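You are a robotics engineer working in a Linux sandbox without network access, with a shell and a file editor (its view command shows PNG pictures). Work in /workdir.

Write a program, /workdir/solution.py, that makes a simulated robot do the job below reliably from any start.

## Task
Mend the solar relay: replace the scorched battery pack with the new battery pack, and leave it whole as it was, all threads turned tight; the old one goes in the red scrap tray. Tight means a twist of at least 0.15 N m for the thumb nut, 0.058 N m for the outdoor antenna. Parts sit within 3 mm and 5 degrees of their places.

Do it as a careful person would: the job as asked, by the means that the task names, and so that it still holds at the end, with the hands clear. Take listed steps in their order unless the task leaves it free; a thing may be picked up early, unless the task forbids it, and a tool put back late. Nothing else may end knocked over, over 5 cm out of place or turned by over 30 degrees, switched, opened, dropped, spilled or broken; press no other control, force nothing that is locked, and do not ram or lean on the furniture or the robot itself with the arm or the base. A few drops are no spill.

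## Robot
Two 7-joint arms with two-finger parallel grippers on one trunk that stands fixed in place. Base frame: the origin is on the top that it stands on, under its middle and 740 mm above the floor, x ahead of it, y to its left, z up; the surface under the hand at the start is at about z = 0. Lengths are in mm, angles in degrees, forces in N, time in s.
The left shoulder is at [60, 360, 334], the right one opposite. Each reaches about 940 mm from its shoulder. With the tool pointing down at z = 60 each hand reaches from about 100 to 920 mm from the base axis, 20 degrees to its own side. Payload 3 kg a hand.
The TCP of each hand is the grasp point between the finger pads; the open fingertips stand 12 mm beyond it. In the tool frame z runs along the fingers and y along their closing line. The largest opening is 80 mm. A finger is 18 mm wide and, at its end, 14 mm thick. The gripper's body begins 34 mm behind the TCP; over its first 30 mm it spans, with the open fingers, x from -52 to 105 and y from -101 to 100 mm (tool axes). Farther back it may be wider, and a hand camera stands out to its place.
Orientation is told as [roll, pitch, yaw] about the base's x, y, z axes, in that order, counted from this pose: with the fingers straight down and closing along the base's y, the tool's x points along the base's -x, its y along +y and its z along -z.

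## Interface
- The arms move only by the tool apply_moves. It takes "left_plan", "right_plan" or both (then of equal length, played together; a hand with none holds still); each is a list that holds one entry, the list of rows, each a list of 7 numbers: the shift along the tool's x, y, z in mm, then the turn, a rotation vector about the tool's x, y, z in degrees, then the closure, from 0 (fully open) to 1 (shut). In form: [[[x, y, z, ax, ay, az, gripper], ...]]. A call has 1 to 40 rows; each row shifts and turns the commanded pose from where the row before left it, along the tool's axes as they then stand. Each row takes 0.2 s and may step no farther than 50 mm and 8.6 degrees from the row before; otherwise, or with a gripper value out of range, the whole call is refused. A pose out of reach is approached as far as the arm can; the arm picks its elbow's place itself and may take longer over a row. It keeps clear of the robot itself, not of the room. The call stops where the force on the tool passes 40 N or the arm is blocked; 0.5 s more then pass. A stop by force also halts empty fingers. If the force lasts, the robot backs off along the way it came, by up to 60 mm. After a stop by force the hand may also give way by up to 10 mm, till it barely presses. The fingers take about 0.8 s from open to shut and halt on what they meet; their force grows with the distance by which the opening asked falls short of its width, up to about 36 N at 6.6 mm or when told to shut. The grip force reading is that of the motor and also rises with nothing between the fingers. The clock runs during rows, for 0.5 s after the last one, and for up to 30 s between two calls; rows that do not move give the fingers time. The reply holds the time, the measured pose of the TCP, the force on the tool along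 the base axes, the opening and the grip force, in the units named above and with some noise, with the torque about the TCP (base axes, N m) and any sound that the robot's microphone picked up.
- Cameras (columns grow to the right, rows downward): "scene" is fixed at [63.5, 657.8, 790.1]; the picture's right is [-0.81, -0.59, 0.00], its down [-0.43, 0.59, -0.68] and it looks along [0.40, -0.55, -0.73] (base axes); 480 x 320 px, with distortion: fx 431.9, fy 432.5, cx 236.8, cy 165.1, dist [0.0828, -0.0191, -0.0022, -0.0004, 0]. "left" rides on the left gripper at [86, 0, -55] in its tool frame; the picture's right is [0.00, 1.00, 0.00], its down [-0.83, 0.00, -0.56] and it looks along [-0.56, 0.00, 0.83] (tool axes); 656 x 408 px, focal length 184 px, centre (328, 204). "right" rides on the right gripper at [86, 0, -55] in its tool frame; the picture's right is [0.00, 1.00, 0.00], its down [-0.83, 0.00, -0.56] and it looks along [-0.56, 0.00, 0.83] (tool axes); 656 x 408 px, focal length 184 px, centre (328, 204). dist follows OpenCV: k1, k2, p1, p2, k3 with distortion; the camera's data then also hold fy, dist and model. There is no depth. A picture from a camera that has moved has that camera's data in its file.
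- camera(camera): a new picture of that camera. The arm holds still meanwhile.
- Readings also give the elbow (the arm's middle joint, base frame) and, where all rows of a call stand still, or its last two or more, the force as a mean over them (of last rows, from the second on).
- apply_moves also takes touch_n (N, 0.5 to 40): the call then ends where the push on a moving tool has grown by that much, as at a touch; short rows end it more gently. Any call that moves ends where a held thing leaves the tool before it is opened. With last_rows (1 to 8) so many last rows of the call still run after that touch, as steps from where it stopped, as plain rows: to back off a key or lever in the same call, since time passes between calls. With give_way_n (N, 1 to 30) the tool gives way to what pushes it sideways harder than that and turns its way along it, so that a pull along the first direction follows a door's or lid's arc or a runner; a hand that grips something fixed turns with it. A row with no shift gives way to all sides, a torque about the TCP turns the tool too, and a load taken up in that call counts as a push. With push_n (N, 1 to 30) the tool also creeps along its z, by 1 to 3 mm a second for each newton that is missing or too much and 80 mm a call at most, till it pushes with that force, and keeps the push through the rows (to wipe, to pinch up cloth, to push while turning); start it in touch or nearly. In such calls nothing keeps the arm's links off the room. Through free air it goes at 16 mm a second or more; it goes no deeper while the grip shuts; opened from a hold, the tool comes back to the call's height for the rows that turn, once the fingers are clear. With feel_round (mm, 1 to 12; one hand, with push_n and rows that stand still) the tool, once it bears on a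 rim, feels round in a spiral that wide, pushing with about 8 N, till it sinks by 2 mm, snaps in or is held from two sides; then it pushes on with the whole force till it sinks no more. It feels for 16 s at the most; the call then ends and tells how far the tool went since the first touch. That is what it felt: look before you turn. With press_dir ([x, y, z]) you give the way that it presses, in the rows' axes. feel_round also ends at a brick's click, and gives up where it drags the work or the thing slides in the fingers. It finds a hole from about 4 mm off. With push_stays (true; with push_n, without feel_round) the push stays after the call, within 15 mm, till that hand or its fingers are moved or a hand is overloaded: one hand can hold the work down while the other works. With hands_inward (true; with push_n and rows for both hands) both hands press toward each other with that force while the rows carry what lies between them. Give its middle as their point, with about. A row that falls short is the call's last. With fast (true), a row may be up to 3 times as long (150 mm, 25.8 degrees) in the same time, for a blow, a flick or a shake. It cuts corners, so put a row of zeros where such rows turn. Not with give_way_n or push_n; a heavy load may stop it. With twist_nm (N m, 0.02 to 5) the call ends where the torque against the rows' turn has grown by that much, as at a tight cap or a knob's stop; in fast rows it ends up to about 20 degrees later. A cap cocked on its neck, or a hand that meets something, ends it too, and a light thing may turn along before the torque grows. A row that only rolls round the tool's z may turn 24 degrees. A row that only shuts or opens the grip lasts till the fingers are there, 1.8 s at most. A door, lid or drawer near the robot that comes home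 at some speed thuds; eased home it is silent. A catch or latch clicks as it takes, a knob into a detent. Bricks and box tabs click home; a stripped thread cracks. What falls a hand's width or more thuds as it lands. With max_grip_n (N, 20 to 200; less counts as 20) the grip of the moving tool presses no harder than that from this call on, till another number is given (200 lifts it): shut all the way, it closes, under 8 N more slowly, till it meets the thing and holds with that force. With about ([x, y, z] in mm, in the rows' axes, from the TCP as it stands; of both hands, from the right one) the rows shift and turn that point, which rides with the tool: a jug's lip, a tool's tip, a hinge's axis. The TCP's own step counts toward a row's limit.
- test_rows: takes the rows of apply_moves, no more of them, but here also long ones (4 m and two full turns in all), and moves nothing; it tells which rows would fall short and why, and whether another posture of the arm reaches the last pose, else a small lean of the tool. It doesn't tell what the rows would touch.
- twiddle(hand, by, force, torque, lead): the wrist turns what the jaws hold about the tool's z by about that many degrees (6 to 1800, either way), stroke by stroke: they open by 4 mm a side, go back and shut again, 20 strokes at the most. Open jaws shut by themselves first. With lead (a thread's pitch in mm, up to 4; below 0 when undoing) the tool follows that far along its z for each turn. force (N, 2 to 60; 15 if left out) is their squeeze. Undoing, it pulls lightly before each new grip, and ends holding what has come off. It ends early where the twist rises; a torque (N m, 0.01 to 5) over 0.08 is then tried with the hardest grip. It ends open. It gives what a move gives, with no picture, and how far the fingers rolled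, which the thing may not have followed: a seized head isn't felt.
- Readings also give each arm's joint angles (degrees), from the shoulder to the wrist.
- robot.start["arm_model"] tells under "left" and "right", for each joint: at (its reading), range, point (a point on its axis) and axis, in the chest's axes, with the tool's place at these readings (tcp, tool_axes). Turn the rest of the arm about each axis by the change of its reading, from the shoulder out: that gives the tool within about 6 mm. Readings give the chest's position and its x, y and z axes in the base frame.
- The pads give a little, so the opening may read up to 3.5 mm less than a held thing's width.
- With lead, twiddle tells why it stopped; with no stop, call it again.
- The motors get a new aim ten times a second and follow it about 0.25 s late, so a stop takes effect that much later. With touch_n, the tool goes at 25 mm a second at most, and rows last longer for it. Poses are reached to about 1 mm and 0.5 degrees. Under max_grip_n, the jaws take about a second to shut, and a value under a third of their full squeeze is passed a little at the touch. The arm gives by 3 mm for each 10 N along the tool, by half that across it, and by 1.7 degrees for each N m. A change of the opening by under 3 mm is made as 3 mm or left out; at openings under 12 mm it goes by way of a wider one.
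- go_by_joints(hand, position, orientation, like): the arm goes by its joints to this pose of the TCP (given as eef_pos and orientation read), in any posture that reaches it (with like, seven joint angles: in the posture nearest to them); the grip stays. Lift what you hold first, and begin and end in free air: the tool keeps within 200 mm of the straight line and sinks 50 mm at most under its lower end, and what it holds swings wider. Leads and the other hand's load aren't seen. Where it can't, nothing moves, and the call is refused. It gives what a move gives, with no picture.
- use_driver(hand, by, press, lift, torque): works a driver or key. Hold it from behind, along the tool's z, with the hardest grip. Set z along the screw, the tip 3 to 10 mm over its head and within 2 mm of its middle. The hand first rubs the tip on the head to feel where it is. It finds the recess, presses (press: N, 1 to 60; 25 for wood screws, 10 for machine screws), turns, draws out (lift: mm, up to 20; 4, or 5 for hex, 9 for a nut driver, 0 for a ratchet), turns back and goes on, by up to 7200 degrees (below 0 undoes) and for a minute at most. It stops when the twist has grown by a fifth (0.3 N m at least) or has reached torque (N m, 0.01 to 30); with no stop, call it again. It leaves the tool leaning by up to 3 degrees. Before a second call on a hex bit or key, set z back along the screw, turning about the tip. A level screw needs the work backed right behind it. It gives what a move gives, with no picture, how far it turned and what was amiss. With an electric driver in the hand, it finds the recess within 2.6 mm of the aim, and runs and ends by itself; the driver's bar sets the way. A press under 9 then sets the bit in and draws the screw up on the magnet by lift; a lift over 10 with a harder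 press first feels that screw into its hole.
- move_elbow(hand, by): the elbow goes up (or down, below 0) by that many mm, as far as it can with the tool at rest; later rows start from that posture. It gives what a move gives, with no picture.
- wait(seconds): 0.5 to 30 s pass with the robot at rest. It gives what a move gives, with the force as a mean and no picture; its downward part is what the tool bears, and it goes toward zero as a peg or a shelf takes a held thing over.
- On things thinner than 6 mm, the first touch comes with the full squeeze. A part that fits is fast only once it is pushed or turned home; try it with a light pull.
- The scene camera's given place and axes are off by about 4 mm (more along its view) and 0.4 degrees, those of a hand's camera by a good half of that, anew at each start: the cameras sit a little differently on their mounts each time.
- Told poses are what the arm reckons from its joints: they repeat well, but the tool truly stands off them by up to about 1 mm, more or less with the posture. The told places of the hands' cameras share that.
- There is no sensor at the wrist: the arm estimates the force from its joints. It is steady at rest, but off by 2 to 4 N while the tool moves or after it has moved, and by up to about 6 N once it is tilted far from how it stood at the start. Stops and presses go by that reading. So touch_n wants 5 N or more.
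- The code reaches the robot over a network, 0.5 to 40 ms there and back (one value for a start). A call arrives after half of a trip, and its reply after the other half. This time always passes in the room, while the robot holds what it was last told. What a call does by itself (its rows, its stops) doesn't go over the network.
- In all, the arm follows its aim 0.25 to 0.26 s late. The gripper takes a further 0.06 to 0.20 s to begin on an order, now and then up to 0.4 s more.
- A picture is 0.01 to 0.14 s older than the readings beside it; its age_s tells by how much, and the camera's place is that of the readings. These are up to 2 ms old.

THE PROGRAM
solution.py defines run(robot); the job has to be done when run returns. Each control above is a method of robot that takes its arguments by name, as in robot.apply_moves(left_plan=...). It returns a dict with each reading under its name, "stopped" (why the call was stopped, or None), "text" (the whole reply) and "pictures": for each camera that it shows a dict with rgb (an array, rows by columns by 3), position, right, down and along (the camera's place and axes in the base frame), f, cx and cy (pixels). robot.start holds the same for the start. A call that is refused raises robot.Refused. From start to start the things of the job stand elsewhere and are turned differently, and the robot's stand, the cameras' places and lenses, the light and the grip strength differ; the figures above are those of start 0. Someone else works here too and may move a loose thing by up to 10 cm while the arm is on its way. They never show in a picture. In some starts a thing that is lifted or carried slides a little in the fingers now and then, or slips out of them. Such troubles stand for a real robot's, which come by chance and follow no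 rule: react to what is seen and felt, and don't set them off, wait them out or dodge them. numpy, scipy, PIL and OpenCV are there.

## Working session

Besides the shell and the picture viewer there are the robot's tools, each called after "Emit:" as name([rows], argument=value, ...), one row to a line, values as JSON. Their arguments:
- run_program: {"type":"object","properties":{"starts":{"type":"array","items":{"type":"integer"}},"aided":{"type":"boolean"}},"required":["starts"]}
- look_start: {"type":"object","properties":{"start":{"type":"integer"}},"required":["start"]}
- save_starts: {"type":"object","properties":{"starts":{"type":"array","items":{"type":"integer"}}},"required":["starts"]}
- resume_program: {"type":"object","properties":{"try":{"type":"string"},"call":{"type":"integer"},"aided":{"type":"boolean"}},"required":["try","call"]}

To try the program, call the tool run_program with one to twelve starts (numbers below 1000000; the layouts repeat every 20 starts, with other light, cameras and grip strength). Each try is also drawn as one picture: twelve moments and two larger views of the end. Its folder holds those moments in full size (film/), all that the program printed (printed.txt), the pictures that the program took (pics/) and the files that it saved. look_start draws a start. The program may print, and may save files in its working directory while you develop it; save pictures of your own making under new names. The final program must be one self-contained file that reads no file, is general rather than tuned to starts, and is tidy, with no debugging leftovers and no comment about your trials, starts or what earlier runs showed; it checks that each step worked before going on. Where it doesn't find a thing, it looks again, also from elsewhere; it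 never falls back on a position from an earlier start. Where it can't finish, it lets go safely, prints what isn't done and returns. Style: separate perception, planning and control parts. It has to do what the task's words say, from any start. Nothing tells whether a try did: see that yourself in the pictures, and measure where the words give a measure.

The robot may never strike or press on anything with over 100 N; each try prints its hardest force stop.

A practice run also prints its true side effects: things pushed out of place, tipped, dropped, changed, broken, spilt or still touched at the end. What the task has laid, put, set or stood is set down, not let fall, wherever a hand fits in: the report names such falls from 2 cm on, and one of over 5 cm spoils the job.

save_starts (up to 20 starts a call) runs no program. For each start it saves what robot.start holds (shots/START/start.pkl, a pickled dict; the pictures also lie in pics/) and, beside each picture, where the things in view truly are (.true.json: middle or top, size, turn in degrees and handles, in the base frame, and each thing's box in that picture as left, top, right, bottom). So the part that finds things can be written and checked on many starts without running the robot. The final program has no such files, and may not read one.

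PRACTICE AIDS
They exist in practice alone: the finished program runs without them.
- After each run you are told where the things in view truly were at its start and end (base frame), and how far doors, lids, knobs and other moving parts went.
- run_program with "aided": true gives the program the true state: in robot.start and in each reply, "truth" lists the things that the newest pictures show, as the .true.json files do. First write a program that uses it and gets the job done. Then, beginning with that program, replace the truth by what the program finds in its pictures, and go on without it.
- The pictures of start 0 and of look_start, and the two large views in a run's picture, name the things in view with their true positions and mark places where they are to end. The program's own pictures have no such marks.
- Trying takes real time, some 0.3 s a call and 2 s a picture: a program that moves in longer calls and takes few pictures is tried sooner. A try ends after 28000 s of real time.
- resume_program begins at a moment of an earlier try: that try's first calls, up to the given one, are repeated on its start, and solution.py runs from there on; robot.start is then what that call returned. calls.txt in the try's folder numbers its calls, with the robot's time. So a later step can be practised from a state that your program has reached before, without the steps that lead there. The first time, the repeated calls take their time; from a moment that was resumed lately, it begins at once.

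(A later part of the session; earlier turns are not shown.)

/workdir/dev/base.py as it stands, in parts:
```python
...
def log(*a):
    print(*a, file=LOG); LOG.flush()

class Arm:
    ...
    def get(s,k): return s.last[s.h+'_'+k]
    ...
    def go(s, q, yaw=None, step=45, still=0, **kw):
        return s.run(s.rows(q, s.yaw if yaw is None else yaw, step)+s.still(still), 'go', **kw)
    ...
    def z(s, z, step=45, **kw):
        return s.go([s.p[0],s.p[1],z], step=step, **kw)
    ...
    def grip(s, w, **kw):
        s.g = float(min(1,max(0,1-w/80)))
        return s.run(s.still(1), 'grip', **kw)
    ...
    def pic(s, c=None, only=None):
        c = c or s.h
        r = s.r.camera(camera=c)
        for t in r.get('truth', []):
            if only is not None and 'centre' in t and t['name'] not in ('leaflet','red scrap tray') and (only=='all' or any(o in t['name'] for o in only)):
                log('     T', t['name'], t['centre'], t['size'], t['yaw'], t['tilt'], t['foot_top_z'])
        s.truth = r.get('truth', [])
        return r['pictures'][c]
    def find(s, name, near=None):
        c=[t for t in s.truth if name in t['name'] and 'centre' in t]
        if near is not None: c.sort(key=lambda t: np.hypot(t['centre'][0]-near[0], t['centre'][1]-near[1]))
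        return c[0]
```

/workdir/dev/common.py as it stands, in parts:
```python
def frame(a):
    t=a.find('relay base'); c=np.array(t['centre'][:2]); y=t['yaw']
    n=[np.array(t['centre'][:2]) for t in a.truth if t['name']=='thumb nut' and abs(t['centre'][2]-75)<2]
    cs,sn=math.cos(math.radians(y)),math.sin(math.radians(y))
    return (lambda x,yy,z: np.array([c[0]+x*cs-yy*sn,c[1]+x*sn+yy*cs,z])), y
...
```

```bash
cd /workdir; cat >> dev/common.py <<'EOF'
def tr(a,name,near=None):
    c=[t for t in a.last.get('truth',[]) if name in t['name'] and 'centre' in t]
    if near is not None: c.sort(key=lambda t: np.hypot(t['centre'][0]-near[0], t['centre'][1]-near[1]))
    return c[0] if c else None
def lt(a,name,near=None):
    t=tr(a,name,near); log('     T',name,None if t is None else (t['centre'],t['yaw'],t['tilt']))
def live(a):
    a.truth=a.last['truth']; return frame(a)
def pick(a,name,near,yaw,zg,w,zup):
    a.go([near[0],near[1],110],yaw); a.grip(w); a.pic(); t=tr(a,name,near) or a.find(name,near); c=t['centre']
    if 'nut' not in name and 'sleeve' not in name and 'antenna' not in name: yaw=(t['yaw']-yaw+45)%90-45+yaw
    a.go([c[0],c[1],zg+25],yaw); a.z(zg,step=12,touch_n=8); a.grip(0,max_grip_n=200); a.z(zup); a.pic()
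EOF
cat > dev/e12.py <<'EOF'
def trial(a,name,loc,yoff,z0,z1,offs):
    for d in offs:
        F,y=live(a)
        a.go(F(loc[0]+d[0],loc[1]+d[1],z0),y+yoff+d[2],still=1)
        a.z(z1,step=3,touch_n=6); log('   off',d,'reached',a.get('eef_pos')[2], 'of', z1); lt(a,name,a.p); lt(a,'relay base')
        a.z(z0,step=15)
def run(robot):
    a = Arm(robot,'right',g=1) if 'right_eef_pos' in robot.start else None
    for k in range(3): a.z(a.p[2]-1.5,still=2); lt(a,'new battery')
    a.grip(54); a.z(110); a.pic(only=['new'])
    pick(a,'clamp',(320,-150),15,17,28,105)
    F,y=live(a); a.go(F(0,0,105),y+180); a.pic()
    trial(a,'clamp',(0,0),180,98,78,[(1,0,0),(2,0,0),(3,0,0),(0,2,0),(0,3,0),(0,0,3)])
    F,y=live(a); a.go(F(0,0,98),y+180); a.z(44,step=5,touch_n=6); lt(a,'clamp'); a.grip(28); a.z(110)
    pick(a,'sleeve',(400,-70),15,14,28,105)
    F,y=live(a); a.go(F(44,0,105),y+180); a.pic()
    trial(a,'sleeve',(44,0),180,95,75,[(1,0,0),(2,0,0),(3,0,0),(0,-2,0),(0,-3,0)])
    F,y=live(a); a.go(F(44,0,95),y+180); a.z(44,step=5,touch_n=6); lt(a,'sleeve',a.p); a.grip(28); a.z(110)
    pick(a,'sleeve',(440,-60),15,14,28,105)
    F,y=live(a); a.go(F(-44,0,95),y+180); a.z(44,step=5,touch_n=6); lt(a,'sleeve',a.p); a.grip(28); a.z(110)
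    pick(a,'board',(320,-82),15,14.5,40,105)
    F,y=live(a); a.go(F(0,0,105),y+180); a.pic()
    trial(a,'board',(0,0),180,96,78,[(1,0,0),(2,0,0),(3,0,0),(0,2,0),(0,-3,0)])
    F,y=live(a); a.go(F(0,0,96),y+180); a.z(58,step=5,touch_n=6); lt(a,'board'); a.grip(40); a.z(130)
    pick(a,'cover',(195,170),180,70.5,30,160)
    F,y=live(a); a.go(F(0,0,160),y+270); a.z(110,step=10,touch_n=8)
    trial(a,'cover',(0,0),270,97,76,[(1,0,0),(2,0,0),(0,2,0),(0,-3,0),(0,0,2)])
    F,y=live(a); a.go(F(0,0,97),y+270); a.z(76,step=3,touch_n=6); lt(a,'cover'); a.grip(30); a.z(130); a.pic(only='all')
    pick(a,'nut',(240,-58),60,14,33,110)
    F,y=live(a); a.go(F(44,0,110),245); a.pic()
EOF
cat dev/base.py dev/common.py dev/e12.py > solution.py
```

```text
(no output)
```

Emit:
resume_program(try="013_start0", call=270, aided=true)

```text
start 0: the program ran to its end; ended at 544 s after 148 calls; force stops 2, the hardest at 40 N; side effects: none; picture: runs/015_start0/film.png
truly, at the start (base frame, mm): relay base middle [373.0, 83.0, 38.0], turned -167.0 degrees; solar cover middle [373.0, 83.0, 47.0], turned -167.0 degrees; new battery pack middle [346.0, 286.0, 10.0], turned -117.0 degrees; thumb nut middle [416.0, 93.0, 75.0], turned -167.0 degrees; thumb nut middle [330.0, 73.0, 75.0], turned -167.0 degrees; outdoor antenna middle [447.0, 74.0, 115.0], turned -167.0 degrees; red scrap tray top [397.0, -251.0, 4.0], turned -86.0 degrees; leaflet middle [614.0, 207.0, 133.0], turned -82.0 degrees; red scrap tray middle [397.0, -251.0, 12.0], turned -86.0 degrees
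truly, at the end (base frame, mm): relay base middle [369.0, 80.0, 38.0], turned -164.0 degrees; solar cover middle [368.0, 80.0, 47.0], turned -164.0 degrees; new battery pack middle [346.0, 286.0, 10.0], turned -117.0 degrees; thumb nut middle [201.0, -60.0, 8.0], turned 170.0 degrees; thumb nut middle [241.0, -57.0, 8.0], turned 135.0 degrees; outdoor antenna middle [539.0, -130.0, 48.0], turned 65.0 degrees; scorched battery pack middle [396.0, -256.0, 14.0], turned -176.0 degrees; red scrap tray top [397.0, -255.0, 4.0], turned -86.0 degrees; leaflet middle [614.0, 207.0, 133.0], turned -82.0 degrees; red scrap tray middle [397.0, -255.0, 12.0], turned -86.0 degrees
```

```bash
cd /workdir; head -6 runs/015*/log.txt | cut -c1-140;  tail -n +7 runs/015*/log.txt | grep -e "^  " -e heard -e held | cut -c1-150 | sed 's/\.0//g' | tr '\n' ';' | sed 's/   off/\noff/g' | tr -s ' '; tail -2 runs/015*/calls.txt;  ls runs/015*/pics/*.png | xargs -n1 basename | tr '\n' ' '
```

```text
go 386.9 [403.4, -141.9, 37.9] [-0.1, 0.2, 7.7] F [-0.99, 1.53, 1.62] Tz -0.01 w 0.0 28.2 J7 -23.8
     T new battery ([346.0, 286.0, 10.0], -117.0, 0)
go 388.0 [403.4, -142.0, 36.1] [-0.1, 0.2, 7.7] F [-0.75, 1.54, 1.65] Tz -0.03 w 0.0 28.2 J7 -24.0
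     T new battery ([346.0, 286.0, 10.0], -117.0, 0)
go 389.1 [403.8, -142.0, 34.6] [-0.1, 0.2, 7.8] F [0.0, 1.62, 1.85] Tz -0.03 w 0.0 28.0 J7 -24.3
     T new battery ([346.0, 286.0, 10.0], -117.0, 0)
 T new battery pack [346, 286, 10] [68, 38, 20] -117 0 [0, 20];
off (1, 0, 0) reached 77.7 of 78; T clamp ([373, 83, 67], -165, 0); T relay base ([374, 84, 38], -165, 0);
off (2, 0, 0) reached 82.8 of 78; T clamp ([372, 83, 72], -165, 0); T relay base ([373, 84, 38], -165, 0);
off (3, 0, 0) reached 93.9 of 78; T clamp ([371, 83, 84], -165, 0); T relay base ([373, 84, 38], -165, 0);
off (0, 2, 0) reached 77.4 of 78; T clamp ([373, 82, 67], -165, 1); T relay base ([373, 83, 38], -165, 0);
off (0, 3, 0) reached 94.1 of 78; T clamp ([374, 80, 84], -165, 1); T relay base ([373, 83, 38], -165, 0);
off (0, 0, 3) reached 94 of 78; T clamp ([373, 82, 83], -162, 0); T relay base ([373, 83, 38], -165, 0); T clamp ([372, 83, 33], -165, 1);
off (1, 0, 0) reached 74.6 of 75; T sleeve ([330, 72, 68], -165, 0); T relay base ([373, 83, 38], -165, 0);
off (2, 0, 0) reached 75.3 of 75; T sleeve ([330, 71, 69], -165, 0); T relay base ([373, 83, 38], -165, 0);
off (3, 0, 0) reached 87.8 of 75; T sleeve ([327, 72, 81], -165, 0); T relay base ([371, 83, 38], -165, 0);
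off (0, -2, 0) reached 88.7 of 75; T sleeve ([329, 73, 82], -165, 0); T relay base ([371, 83, 38], -165, 0);
off (0, -3, 0) reached 89 of 75; T sleeve ([329, 74, 83], -165, 0); T relay base ([371, 83, 38], -165, 0); T sleeve ([330, 72, 81], -164, 0); T sleeve ([414, 94, 38], -165, 0);
off (1, 0, 0) reached 78.7 of 78; T board ([371, 83, 70], -165, 0); T relay base ([371, 83, 38], -165, 0);
off (2, 0, 0) reached 91.2 of 78; T board ([369, 83, 82], -165, 0); T relay base ([371, 83, 38], -165, 0);
off (3, 0, 0) reached 91.2 of 78; T board ([368, 81, 82], -165, 0); T relay base ([371, 83, 38], -165, 0);
off (0, 2, 0) reached 78.2 of 78; T board ([371, 82, 69], -165, 1); T relay base ([371, 83, 38], -165, 0);
off (0, -3, 0) reached 90.9 of 78; T board ([370, 84, 82], -165, 0); T relay base ([371, 82, 38], -165, 0); T board ([371, 81, 49], -165, 0);
off (1, 0, 0) reached 84.9 of 76; T cover ([370, 81, 47], -165, 0); T relay base ([371, 82, 38], -165, 0);
off (2, 0, 0) reached 85.2 of 76; T cover ([368, 81, 48], -165, 0); T relay base ([369, 81, 38], -165, 0);
off (0, 2, 0) reached 95.7 of 76; T cover ([369, 79, 58], -165, 0); T relay base ([369, 80, 38], -165, 0);
off (0, -3, 0) reached 85.4 of 76; T cover ([368, 81, 48], -165, 0); T relay base ([369, 80, 38], -165, 0);
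off (0, 0, 2) reached 89.3 of 76; T cover ([369, 80, 52], -163, 0); T relay base ([369, 80, 38], -164, 0); T cover ([368, 80, 48], -164, 0); T relay base [369, 80, 38] [184, 100, 76] -164 0 [0, 76]; T radio board [370, 80, 39] [112, 44, 13] -164 5 [28, 50]; T solar cover [368, 80, 47] [180, 96, 75] -164 0 [10, 85]; T new battery pack [346, 286, 10] [68, 38, 20] -117 0 [0, 20]; T thumb nut [199, -59, 8] [25, 25, 16] 170 0 [0, 16]; T thumb nut [240, -58, 8] [25, 25, 16] 148 0 [0, 16]; T scorched battery pack [396, -256, 14] [68, 38, 20] -176 0 [4, 24];417 543.5 s apply_moves
418 543.5 s camera
319_right.png 322_right.png 327_right.png 329_right.png 356_right.png 361_right.png 363_right.png 386_right.png 391_right.png 398_right.png 404_right.png 406_right.png 429_right.png 434_right.png 457_right.png 460_right.png 465_right.png 467_right.png 
```

```bash
cd /workdir && ls -la . dev runs && cat dev/base.py dev/common.py
```

```text
.:
total 36
drwxr-xr-x  7 agent agent 4096 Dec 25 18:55 .
drwxr-xr-x 22 root  root  4096 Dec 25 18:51 ..
drwxr-xr-x  2 agent agent 4096 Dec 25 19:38 dev
drwxr-xr-x  2 agent agent 4096 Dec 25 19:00 pics
drwxr-xr-x 27 agent agent 4096 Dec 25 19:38 runs
drwxr-xr-x 22 agent agent 4096 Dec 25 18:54 shots
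-rw-r--r--  1 agent agent 7744 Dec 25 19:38 solution.py
drwxr-xr-x  3 agent agent 4096 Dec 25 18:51 start0

dev:
total 68
drwxr-xr-x 2 agent agent 4096 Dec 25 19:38 .
drwxr-xr-x 7 agent agent 4096 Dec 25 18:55 ..
-rw-r--r-- 1 agent agent 3567 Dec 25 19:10 base.py
-rw-r--r-- 1 agent agent 2280 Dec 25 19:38 common.py
-rw-r--r-- 1 agent agent 1017 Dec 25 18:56 e1.py
-rw-r--r-- 1 agent agent  852 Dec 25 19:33 e10.py
-rw-r--r-- 1 agent agent 1083 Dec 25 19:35 e11.py
-rw-r--r-- 1 agent agent 1897 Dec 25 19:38 e12.py
-rw-r--r-- 1 agent agent  677 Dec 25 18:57 e2.py
-rw-r--r-- 1 agent agent  502 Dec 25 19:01 e3.py
-rw-r--r-- 1 agent agent 1282 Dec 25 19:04 e4.py
-rw-r--r-- 1 agent agent 1037 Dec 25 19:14 e5.py
-rw-r--r-- 1 agent agent  957 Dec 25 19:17 e6.py
-rw-r--r-- 1 agent agent 2270 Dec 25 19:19 e7.py
-rw-r--r-- 1 agent agent  638 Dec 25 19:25 e8.py
-rw-r--r-- 1 agent agent  768 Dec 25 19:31 e9.py
-rw-r--r-- 1 agent agent 1285 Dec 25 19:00 mont.py

runs:
total 108
drwxr-xr-x 27 agent agent 4096 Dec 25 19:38 .
drwxr-xr-x  7 agent agent 4096 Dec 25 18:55 ..
drwxr-xr-x  4 agent agent 4096 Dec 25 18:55 002_start0
drwxr-xr-x  4 agent agent 4096 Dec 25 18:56 003_start0
drwxr-xr-x  4 agent agent 4096 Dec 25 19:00 004_start0
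drwxr-xr-x  4 agent agent 4096 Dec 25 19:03 005_start0
drwxr-xr-x  4 agent agent 4096 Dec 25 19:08 006_start0
drwxr-xr-x  3 agent agent 4096 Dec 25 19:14 007_start0
drwxr-xr-x  4 agent agent 4096 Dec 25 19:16 008_start0
drwxr-xr-x  4 agent agent 4096 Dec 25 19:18 009_start0
drwxr-xr-x  4 agent agent 4096 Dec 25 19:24 010_start0
drwxr-xr-x  4 agent agent 4096 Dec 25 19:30 011_start0
drwxr-xr-x  4 agent agent 4096 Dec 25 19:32 012_start0
drwxr-xr-x  4 agent agent 4096 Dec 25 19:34 013_start0
drwxr-xr-x  4 agent agent 4096 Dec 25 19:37 014_start0
drwxr-xr-x  4 agent agent 4096 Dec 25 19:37 014_start100
drwxr-xr-x  4 agent agent 4096 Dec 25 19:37 014_start11
drwxr-xr-x  4 agent agent 4096 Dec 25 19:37 014_start14
drwxr-xr-x  4 agent agent 4096 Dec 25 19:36 014_start20
drwxr-xr-x  4 agent agent 4096 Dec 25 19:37 014_start31
drwxr-xr-x  4 agent agent 4096 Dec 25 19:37 014_start34
drwxr-xr-x  4 agent agent 4096 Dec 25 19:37 014_start40
drwxr-xr-x  4 agent agent 4096 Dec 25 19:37 014_start51
drwxr-xr-x  4 agent agent 4096 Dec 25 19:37 014_start54
drwxr-xr-x  4 agent agent 4096 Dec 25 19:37 014_start60
drwxr-xr-x  4 agent agent 4096 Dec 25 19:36 014_start80
drwxr-xr-x  4 agent agent 4096 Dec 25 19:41 015_start0
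import math
import numpy as np
import cv2
from scipy.spatial.transform import Rotation as Rot

R_DOWN = np.diag([-1.0, 1.0, -1.0])
def rpy_to_R(rpy):
    return Rot.from_euler('xyz', rpy, degrees=True).as_matrix() @ R_DOWN
LOG = open('log.txt','w')
def log(*a):
    print(*a, file=LOG); LOG.flush()

class Arm:
    def __init__(s, robot, h, g=None):
        s.r = robot; s.h = h; s.last = robot.start
        s.g = min(1,max(0,1-s.last[h+'_grip_width']/80)) if g is None else g
        s.sync()
    def get(s,k): return s.last[s.h+'_'+k]
    def sync(s):
        s.p = np.array(s.get('eef_pos'), float); o = s.get('orientation'); s.R = rpy_to_R(o)
        sg = 1 if s.h=='left' else -1
        az = math.degrees(math.atan2(s.p[1]-360*sg, s.p[0]-60))
        guess = az + sg*s.get('joint angles')[6]
        s.yaw = o[2] + 360*round((guess-o[2])/360)
    def show(s, tag=''):
        l = s.last; h=s.h
        extra=[x[:150] for x in l['text'].split('\n') if not x.startswith(('clock','left_','right_','chest','left joints','right joints'))]
        log(tag, l['clock'], l[h+'_eef_pos'], l[h+'_orientation'], 'F', l.get(h+'_mean force',l[h+'_contact_force']), 'Tz', l[h+'_wrist_torque'][2], 'w', l[h+'_grip_width'], l[h+'_gripper_force'], 'J7', l[h+'_joint angles'][6], *extra)
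    def run(s, rows, tag='mv', **kw):
        for i in range(0, len(rows), 40):
            s.last = s.r.apply_moves(**{s.h+'_plan': [rows[i:i+40]]}, **kw)
            s.show(tag)
            if s.last['stopped'] or 'push_n' in kw or 'give_way_n' in kw: s.sync(); break
        return s.last
    def rows(s, q, yaw, step=45, turn=8):
        q = np.array(q, float); rows=[]
        pure = np.linalg.norm(q-s.p)<3 and turn>8
        n = max(1, math.ceil(np.linalg.norm(q-s.p)/step), math.ceil(abs(yaw-s.yaw)/turn))
        p0, y0 = s.p, s.yaw
        for i in range(1,n+1):
            p = p0+(q-p0)*i/n; R = rpy_to_R([0,0,y0+(yaw-y0)*i/n])
            rv = Rot.from_matrix(s.R.T@R).as_rotvec(degrees=True)
            rows.append([*map(float, s.R.T@(p-s.p)), *map(float,rv), s.g])
            s.p, s.R = p, R
        s.yaw = yaw
        return rows
    def go(s, q, yaw=None, step=45, still=0, **kw):
        return s.run(s.rows(q, s.yaw if yaw is None else yaw, step)+s.still(still), 'go', **kw)
    def still(s,n): return [[0,0,0,0,0,0,s.g]]*n
    def z(s, z, step=45, **kw):
        return s.go([s.p[0],s.p[1],z], step=step, **kw)
    def roll(s, deg, dz=0, step=24, still=0, **kw):
        n = math.ceil(abs(deg)/step)
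        s.yaw -= deg; s.R = s.R@Rot.from_rotvec([0,0,deg],degrees=True).as_matrix(); s.p = s.p+s.R[:,2]*dz
        return s.run([[0,0,dz/n,0,0,deg/n,s.g]]*n+s.still(still), 'roll', **kw)
    def grip(s, w, **kw):
        s.g = float(min(1,max(0,1-w/80)))
        return s.run(s.still(1), 'grip', **kw)
    def fz(s): return s.last.get(s.h+'_mean force', s.get('contact_force'))[2]
    def pic(s, c=None, only=None):
        c = c or s.h
        r = s.r.camera(camera=c)
        for t in r.get('truth', []):
            if only is not None and 'centre' in t and t['name'] not in ('leaflet','red scrap tray') and (only=='all' or any(o in t['name'] for o in only)):
                log('     T', t['name'], t['centre'], t['size'], t['yaw'], t['tilt'], t['foot_top_z'])
        s.truth = r.get('truth', [])
        return r['pictures'][c]
    def find(s, name, near=None):
        c=[t for t in s.truth if name in t['name'] and 'centre' in t]
        if near is not None: c.sort(key=lambda t: np.hypot(t['centre'][0]-near[0], t['centre'][1]-near[1]))
        return c[0]
def frame(a):
    t=a.find('relay base'); c=np.array(t['centre'][:2]); y=t['yaw']
    n=[np.array(t['centre'][:2]) for t in a.truth if t['name']=='thumb nut' and abs(t['centre'][2]-75)<2]
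    cs,sn=math.cos(math.radians(y)),math.sin(math.radians(y))
    return (lambda x,yy,z: np.array([c[0]+x*cs-yy*sn,c[1]+x*sn+yy*cs,z])), y
def az(p): return math.degrees(math.atan2(p[1]+360,p[0]-60))
def stroke(a,deg,wopen,pitch,back=True,**kw):
    n=math.ceil(abs(deg)/24); dz=pitch*deg/360; go=1-wopen/80
    rows=[[0,0,0,0,0,0,1]]+[[0,0,dz/n,0,0,deg/n,1]]*n
    a.p=a.p+a.R[:,2]*dz
    if back:
        rows+=[[0,0,0,0,0,0,go]]+[[0,0,0,0,0,-deg/n,go]]*n; a.g=go
    else:
        a.g=1; a.yaw-=deg; a.R=a.R@Rot.from_rotvec([0,0,deg],degrees=True).as_matrix(); rows+=a.still(2)
    a.run(rows,'stroke',**kw)
def unscrew(a,p,w,nfree,name):
    y0=az(p)-100
    a.go([p[0],p[1],p[2]+45],y0); a.grip(w); a.pic(only=[name]); a.z(p[2],step=15,touch_n=8)
    for k in range(nfree): stroke(a,-290,w,1.0,max_grip_n=30)
    a.pic(only=[name])
    a.grip(0)
    for k in range(10):
        a.roll(-58,-0.16,still=2); f0=a.fz(); z=a.p[2]
        a.z(z+2,still=2); f1=a.fz()
        if abs(f1-f0)<2.2: log('free after',nfree*290+58*(k+1)); break
        a.z(z)
        if k==4: a.grip(w); a.roll(290); a.grip(0)
    a.pic(only=[name]); a.z(a.p[2]+30,step=15); a.pic(only=[name])
def park(a,xy,yaw,z,w,zup,name):
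    a.go([*xy,a.p[2]],yaw); a.z(z+8); a.z(z-6,step=2,touch_n=5); a.pic(only=[name]); a.grip(w); a.z(zup)
def tr(a,name,near=None):
    c=[t for t in a.last.get('truth',[]) if name in t['name'] and 'centre' in t]
    if near is not None: c.sort(key=lambda t: np.hypot(t['centre'][0]-near[0], t['centre'][1]-near[1]))
    return c[0] if c else None
def lt(a,name,near=None):
    t=tr(a,name,near); log('     T',name,None if t is None else (t['centre'],t['yaw'],t['tilt']))
def live(a):
    a.truth=a.last['truth']; return frame(a)
def pick(a,name,near,yaw,zg,w,zup):
    a.go([near[0],near[1],110],yaw); a.grip(w); a.pic(); t=tr(a,name,near) or a.find(name,near); c=t['centre']
    if 'nut' not in name and 'sleeve' not in name and 'antenna' not in name: yaw=(t['yaw']-yaw+45)%90-45+yaw
    a.go([c[0],c[1],zg+25],yaw); a.z(zg,step=12,touch_n=8); a.grip(0,max_grip_n=200); a.z(zup); a.pic()
```

```bash
cd /workdir && cat dev/e12.py dev/e11.py dev/mont.py; cat shots/0/pics/000_scene.true.json | head -100
```

```text
def trial(a,name,loc,yoff,z0,z1,offs):
    for d in offs:
        F,y=live(a)
        a.go(F(loc[0]+d[0],loc[1]+d[1],z0),y+yoff+d[2],still=1)
        a.z(z1,step=3,touch_n=6); log('   off',d,'reached',a.get('eef_pos')[2], 'of', z1); lt(a,name,a.p); lt(a,'relay base')
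        a.z(z0,step=15)
def run(robot):
    a = Arm(robot,'right',g=1) if 'right_eef_pos' in robot.start else None
    for k in range(3): a.z(a.p[2]-1.5,still=2); lt(a,'new battery')
    a.grip(54); a.z(110); a.pic(only=['new'])
    pick(a,'clamp',(320,-150),15,17,28,105)
    F,y=live(a); a.go(F(0,0,105),y+180); a.pic()
    trial(a,'clamp',(0,0),180,98,78,[(1,0,0),(2,0,0),(3,0,0),(0,2,0),(0,3,0),(0,0,3)])
    F,y=live(a); a.go(F(0,0,98),y+180); a.z(44,step=5,touch_n=6); lt(a,'clamp'); a.grip(28); a.z(110)
    pick(a,'sleeve',(400,-70),15,14,28,105)
    F,y=live(a); a.go(F(44,0,105),y+180); a.pic()
    trial(a,'sleeve',(44,0),180,95,75,[(1,0,0),(2,0,0),(3,0,0),(0,-2,0),(0,-3,0)])
    F,y=live(a); a.go(F(44,0,95),y+180); a.z(44,step=5,touch_n=6); lt(a,'sleeve',a.p); a.grip(28); a.z(110)
    pick(a,'sleeve',(440,-60),15,14,28,105)
    F,y=live(a); a.go(F(-44,0,95),y+180); a.z(44,step=5,touch_n=6); lt(a,'sleeve',a.p); a.grip(28); a.z(110)
    pick(a,'board',(320,-82),15,14.5,40,105)
    F,y=live(a); a.go(F(0,0,105),y+180); a.pic()
    trial(a,'board',(0,0),180,96,78,[(1,0,0),(2,0,0),(3,0,0),(0,2,0),(0,-3,0)])
    F,y=live(a); a.go(F(0,0,96),y+180); a.z(58,step=5,touch_n=6); lt(a,'board'); a.grip(40); a.z(130)
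    pick(a,'cover',(195,170),180,70.5,30,160)
    F,y=live(a); a.go(F(0,0,160),y+270); a.z(110,step=10,touch_n=8)
    trial(a,'cover',(0,0),270,97,76,[(1,0,0),(2,0,0),(0,2,0),(0,-3,0),(0,0,2)])
    F,y=live(a); a.go(F(0,0,97),y+270); a.z(76,step=3,touch_n=6); lt(a,'cover'); a.grip(30); a.z(130); a.pic(only='all')
    pick(a,'nut',(240,-58),60,14,33,110)
    F,y=live(a); a.go(F(44,0,110),245); a.pic()
def tr(a,name):
    for t in a.last.get('truth',[]):
        if name in t['name'] and 'centre' in t: return t
def run(robot):
    a = Arm(robot,'left'); 
    a.truth=robot.start['truth']
    t=a.find('new battery')
    c=t['centre']; az=math.degrees(math.atan2(c[1]-360,c[0]-60))
    a.go([c[0]+30,c[1],300],0); a.pic(only=['new']); t=a.find('new battery'); c=t['centre']
    y=(t['yaw']-az+40+90)%180-90+az-40
    a.go([c[0],c[1],210],y); a.grip(54); a.pic(only=['new']); t=a.find('new battery'); c=t['centre']
    y=(t['yaw']-az+40+90)%180-90+az-40
    a.go([c[0],c[1],210],y)
    for zg in (23,14):
        a.z(60); a.z(zg,step=20,touch_n=8); a.grip(0,max_grip_n=200); a.z(210)
        p=a.p.copy()
        for k in range(6):
            a.go(p+[0,-180,0] if k%2==0 else p); t=tr(a,'new battery')
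            log('   rel',zg, None if t is None else (np.round(np.array(t['centre'])-a.get('eef_pos'),0).tolist(), t['tilt']))
            if a.last['stopped']: a.pic(only=['new']); return
        a.pic(only=['new'])
        a.z(zg+8); a.z(zg-5,step=2,touch_n=5); a.grip(54); a.z(60)
import sys,glob
from PIL import Image, ImageDraw
def mont(fs,out,cols=2,scale=1.0,crop=None,rot=True):
    ims=[]
    for f in fs:
        im=Image.open(f).convert('RGB')
        if crop: im=im.crop(crop)
        if rot and 'scene' not in f: im=im.rotate(180)
        im=im.resize((int(im.width*scale),int(im.height*scale)),Image.BICUBIC)
        ImageDraw.Draw(im).text((3,3),f.split('/')[-1],fill=(255,255,0))
        ims.append(im)
    w=max(i.width for i in ims);h=max(i.height for i in ims)
    W=Image.new('RGB',(w*cols,h*((len(ims)+cols-1)//cols)))
    for k,i in enumerate(ims): W.paste(i,((k%cols)*w,(k//cols)*h))
    W.save(out)
if __name__=='__main__':
    import argparse
    a=argparse.ArgumentParser(); a.add_argument('run'); a.add_argument('ids',nargs='*'); a.add_argument('-c',type=int,default=2); a.add_argument('-s',type=float,default=1); a.add_argument('-x',default=None); a.add_argument('-o',default='pics/m.png'); a.add_argument('-n',action='store_true')
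    a=a.parse_args()
    d=glob.glob(f'runs/{a.run}*')[0]
    fs=[f for i in a.ids for f in sorted(glob.glob(f'{d}/pics/{int(i):03d}_*.png'))] if a.ids else [f for f in sorted(glob.glob(f'{d}/pics/*.png')) if '/000_' not in f]
    mont(fs,a.o,a.c,a.s,tuple(map(int,a.x.split(','))) if a.x else None, not a.n)
{"time_s": 0.0, "things": [{"name": "relay base", "centre": [373.0, 83.0, 38.0], "size": [184.0, 100.0, 76.0], "yaw": -167.0, "tilt": 0, "foot_top_z": [0.0, 76.0], "box": [229, 190, 316, 223]}, {"name": "solar cover", "centre": [373.0, 83.0, 47.0], "size": [180.0, 96.0, 75.0], "yaw": -167.0, "tilt": 0, "foot_top_z": [10.0, 85.0], "box": [229, 153, 318, 220]}, {"name": "new battery pack", "centre": [346.0, 286.0, 10.0], "size": [68.0, 38.0, 20.0], "yaw": -117.0, "tilt": 0, "foot_top_z": [0.0, 20.0], "box": [212, 245, 249, 277]}, {"name": "thumb nut", "centre": [416.0, 93.0, 75.0], "size": [25.0, 25.0, 16.0], "yaw": -167.0, "tilt": 0, "foot_top_z": [67.0, 83.0], "box": [250, 163, 261, 174]}, {"name": "thumb nut", "centre": [330.0, 73.0, 75.0], "size": [25.0, 25.0, 16.0], "yaw": -167.0, "tilt": 0, "foot_top_z": [67.0, 83.0], "box": [287, 174, 299, 186]}, {"name": "outdoor antenna", "centre": [447.0, 74.0, 115.0], "size": [15.0, 15.0, 96.0], "yaw": -167.0, "tilt": 0, "foot_top_z": [67.0, 163.0], "box": [246, 130, 252, 163]}, {"name": "red scrap tray", "top": [397.0, -251.0, 4.0], "size": [130.0, 90.0], "yaw": -86.0}, {"name": "leaflet", "centre": [614.0, 207.0, 133.0], "size": [420.0, 193.0, 265.0], "yaw": -82.0, "tilt": 0, "foot_top_z": [0.0, 265.0], "box": [55, 43, 236, 267]}, {"name": "red scrap tray", "centre": [397.0, -251.0, 12.0], "size": [140.0, 100.0, 24.0], "yaw": -86.0, "tilt": 0, "foot_top_z": [0.0, 24.0], "box": [302, 92, 356, 138]}]}
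```

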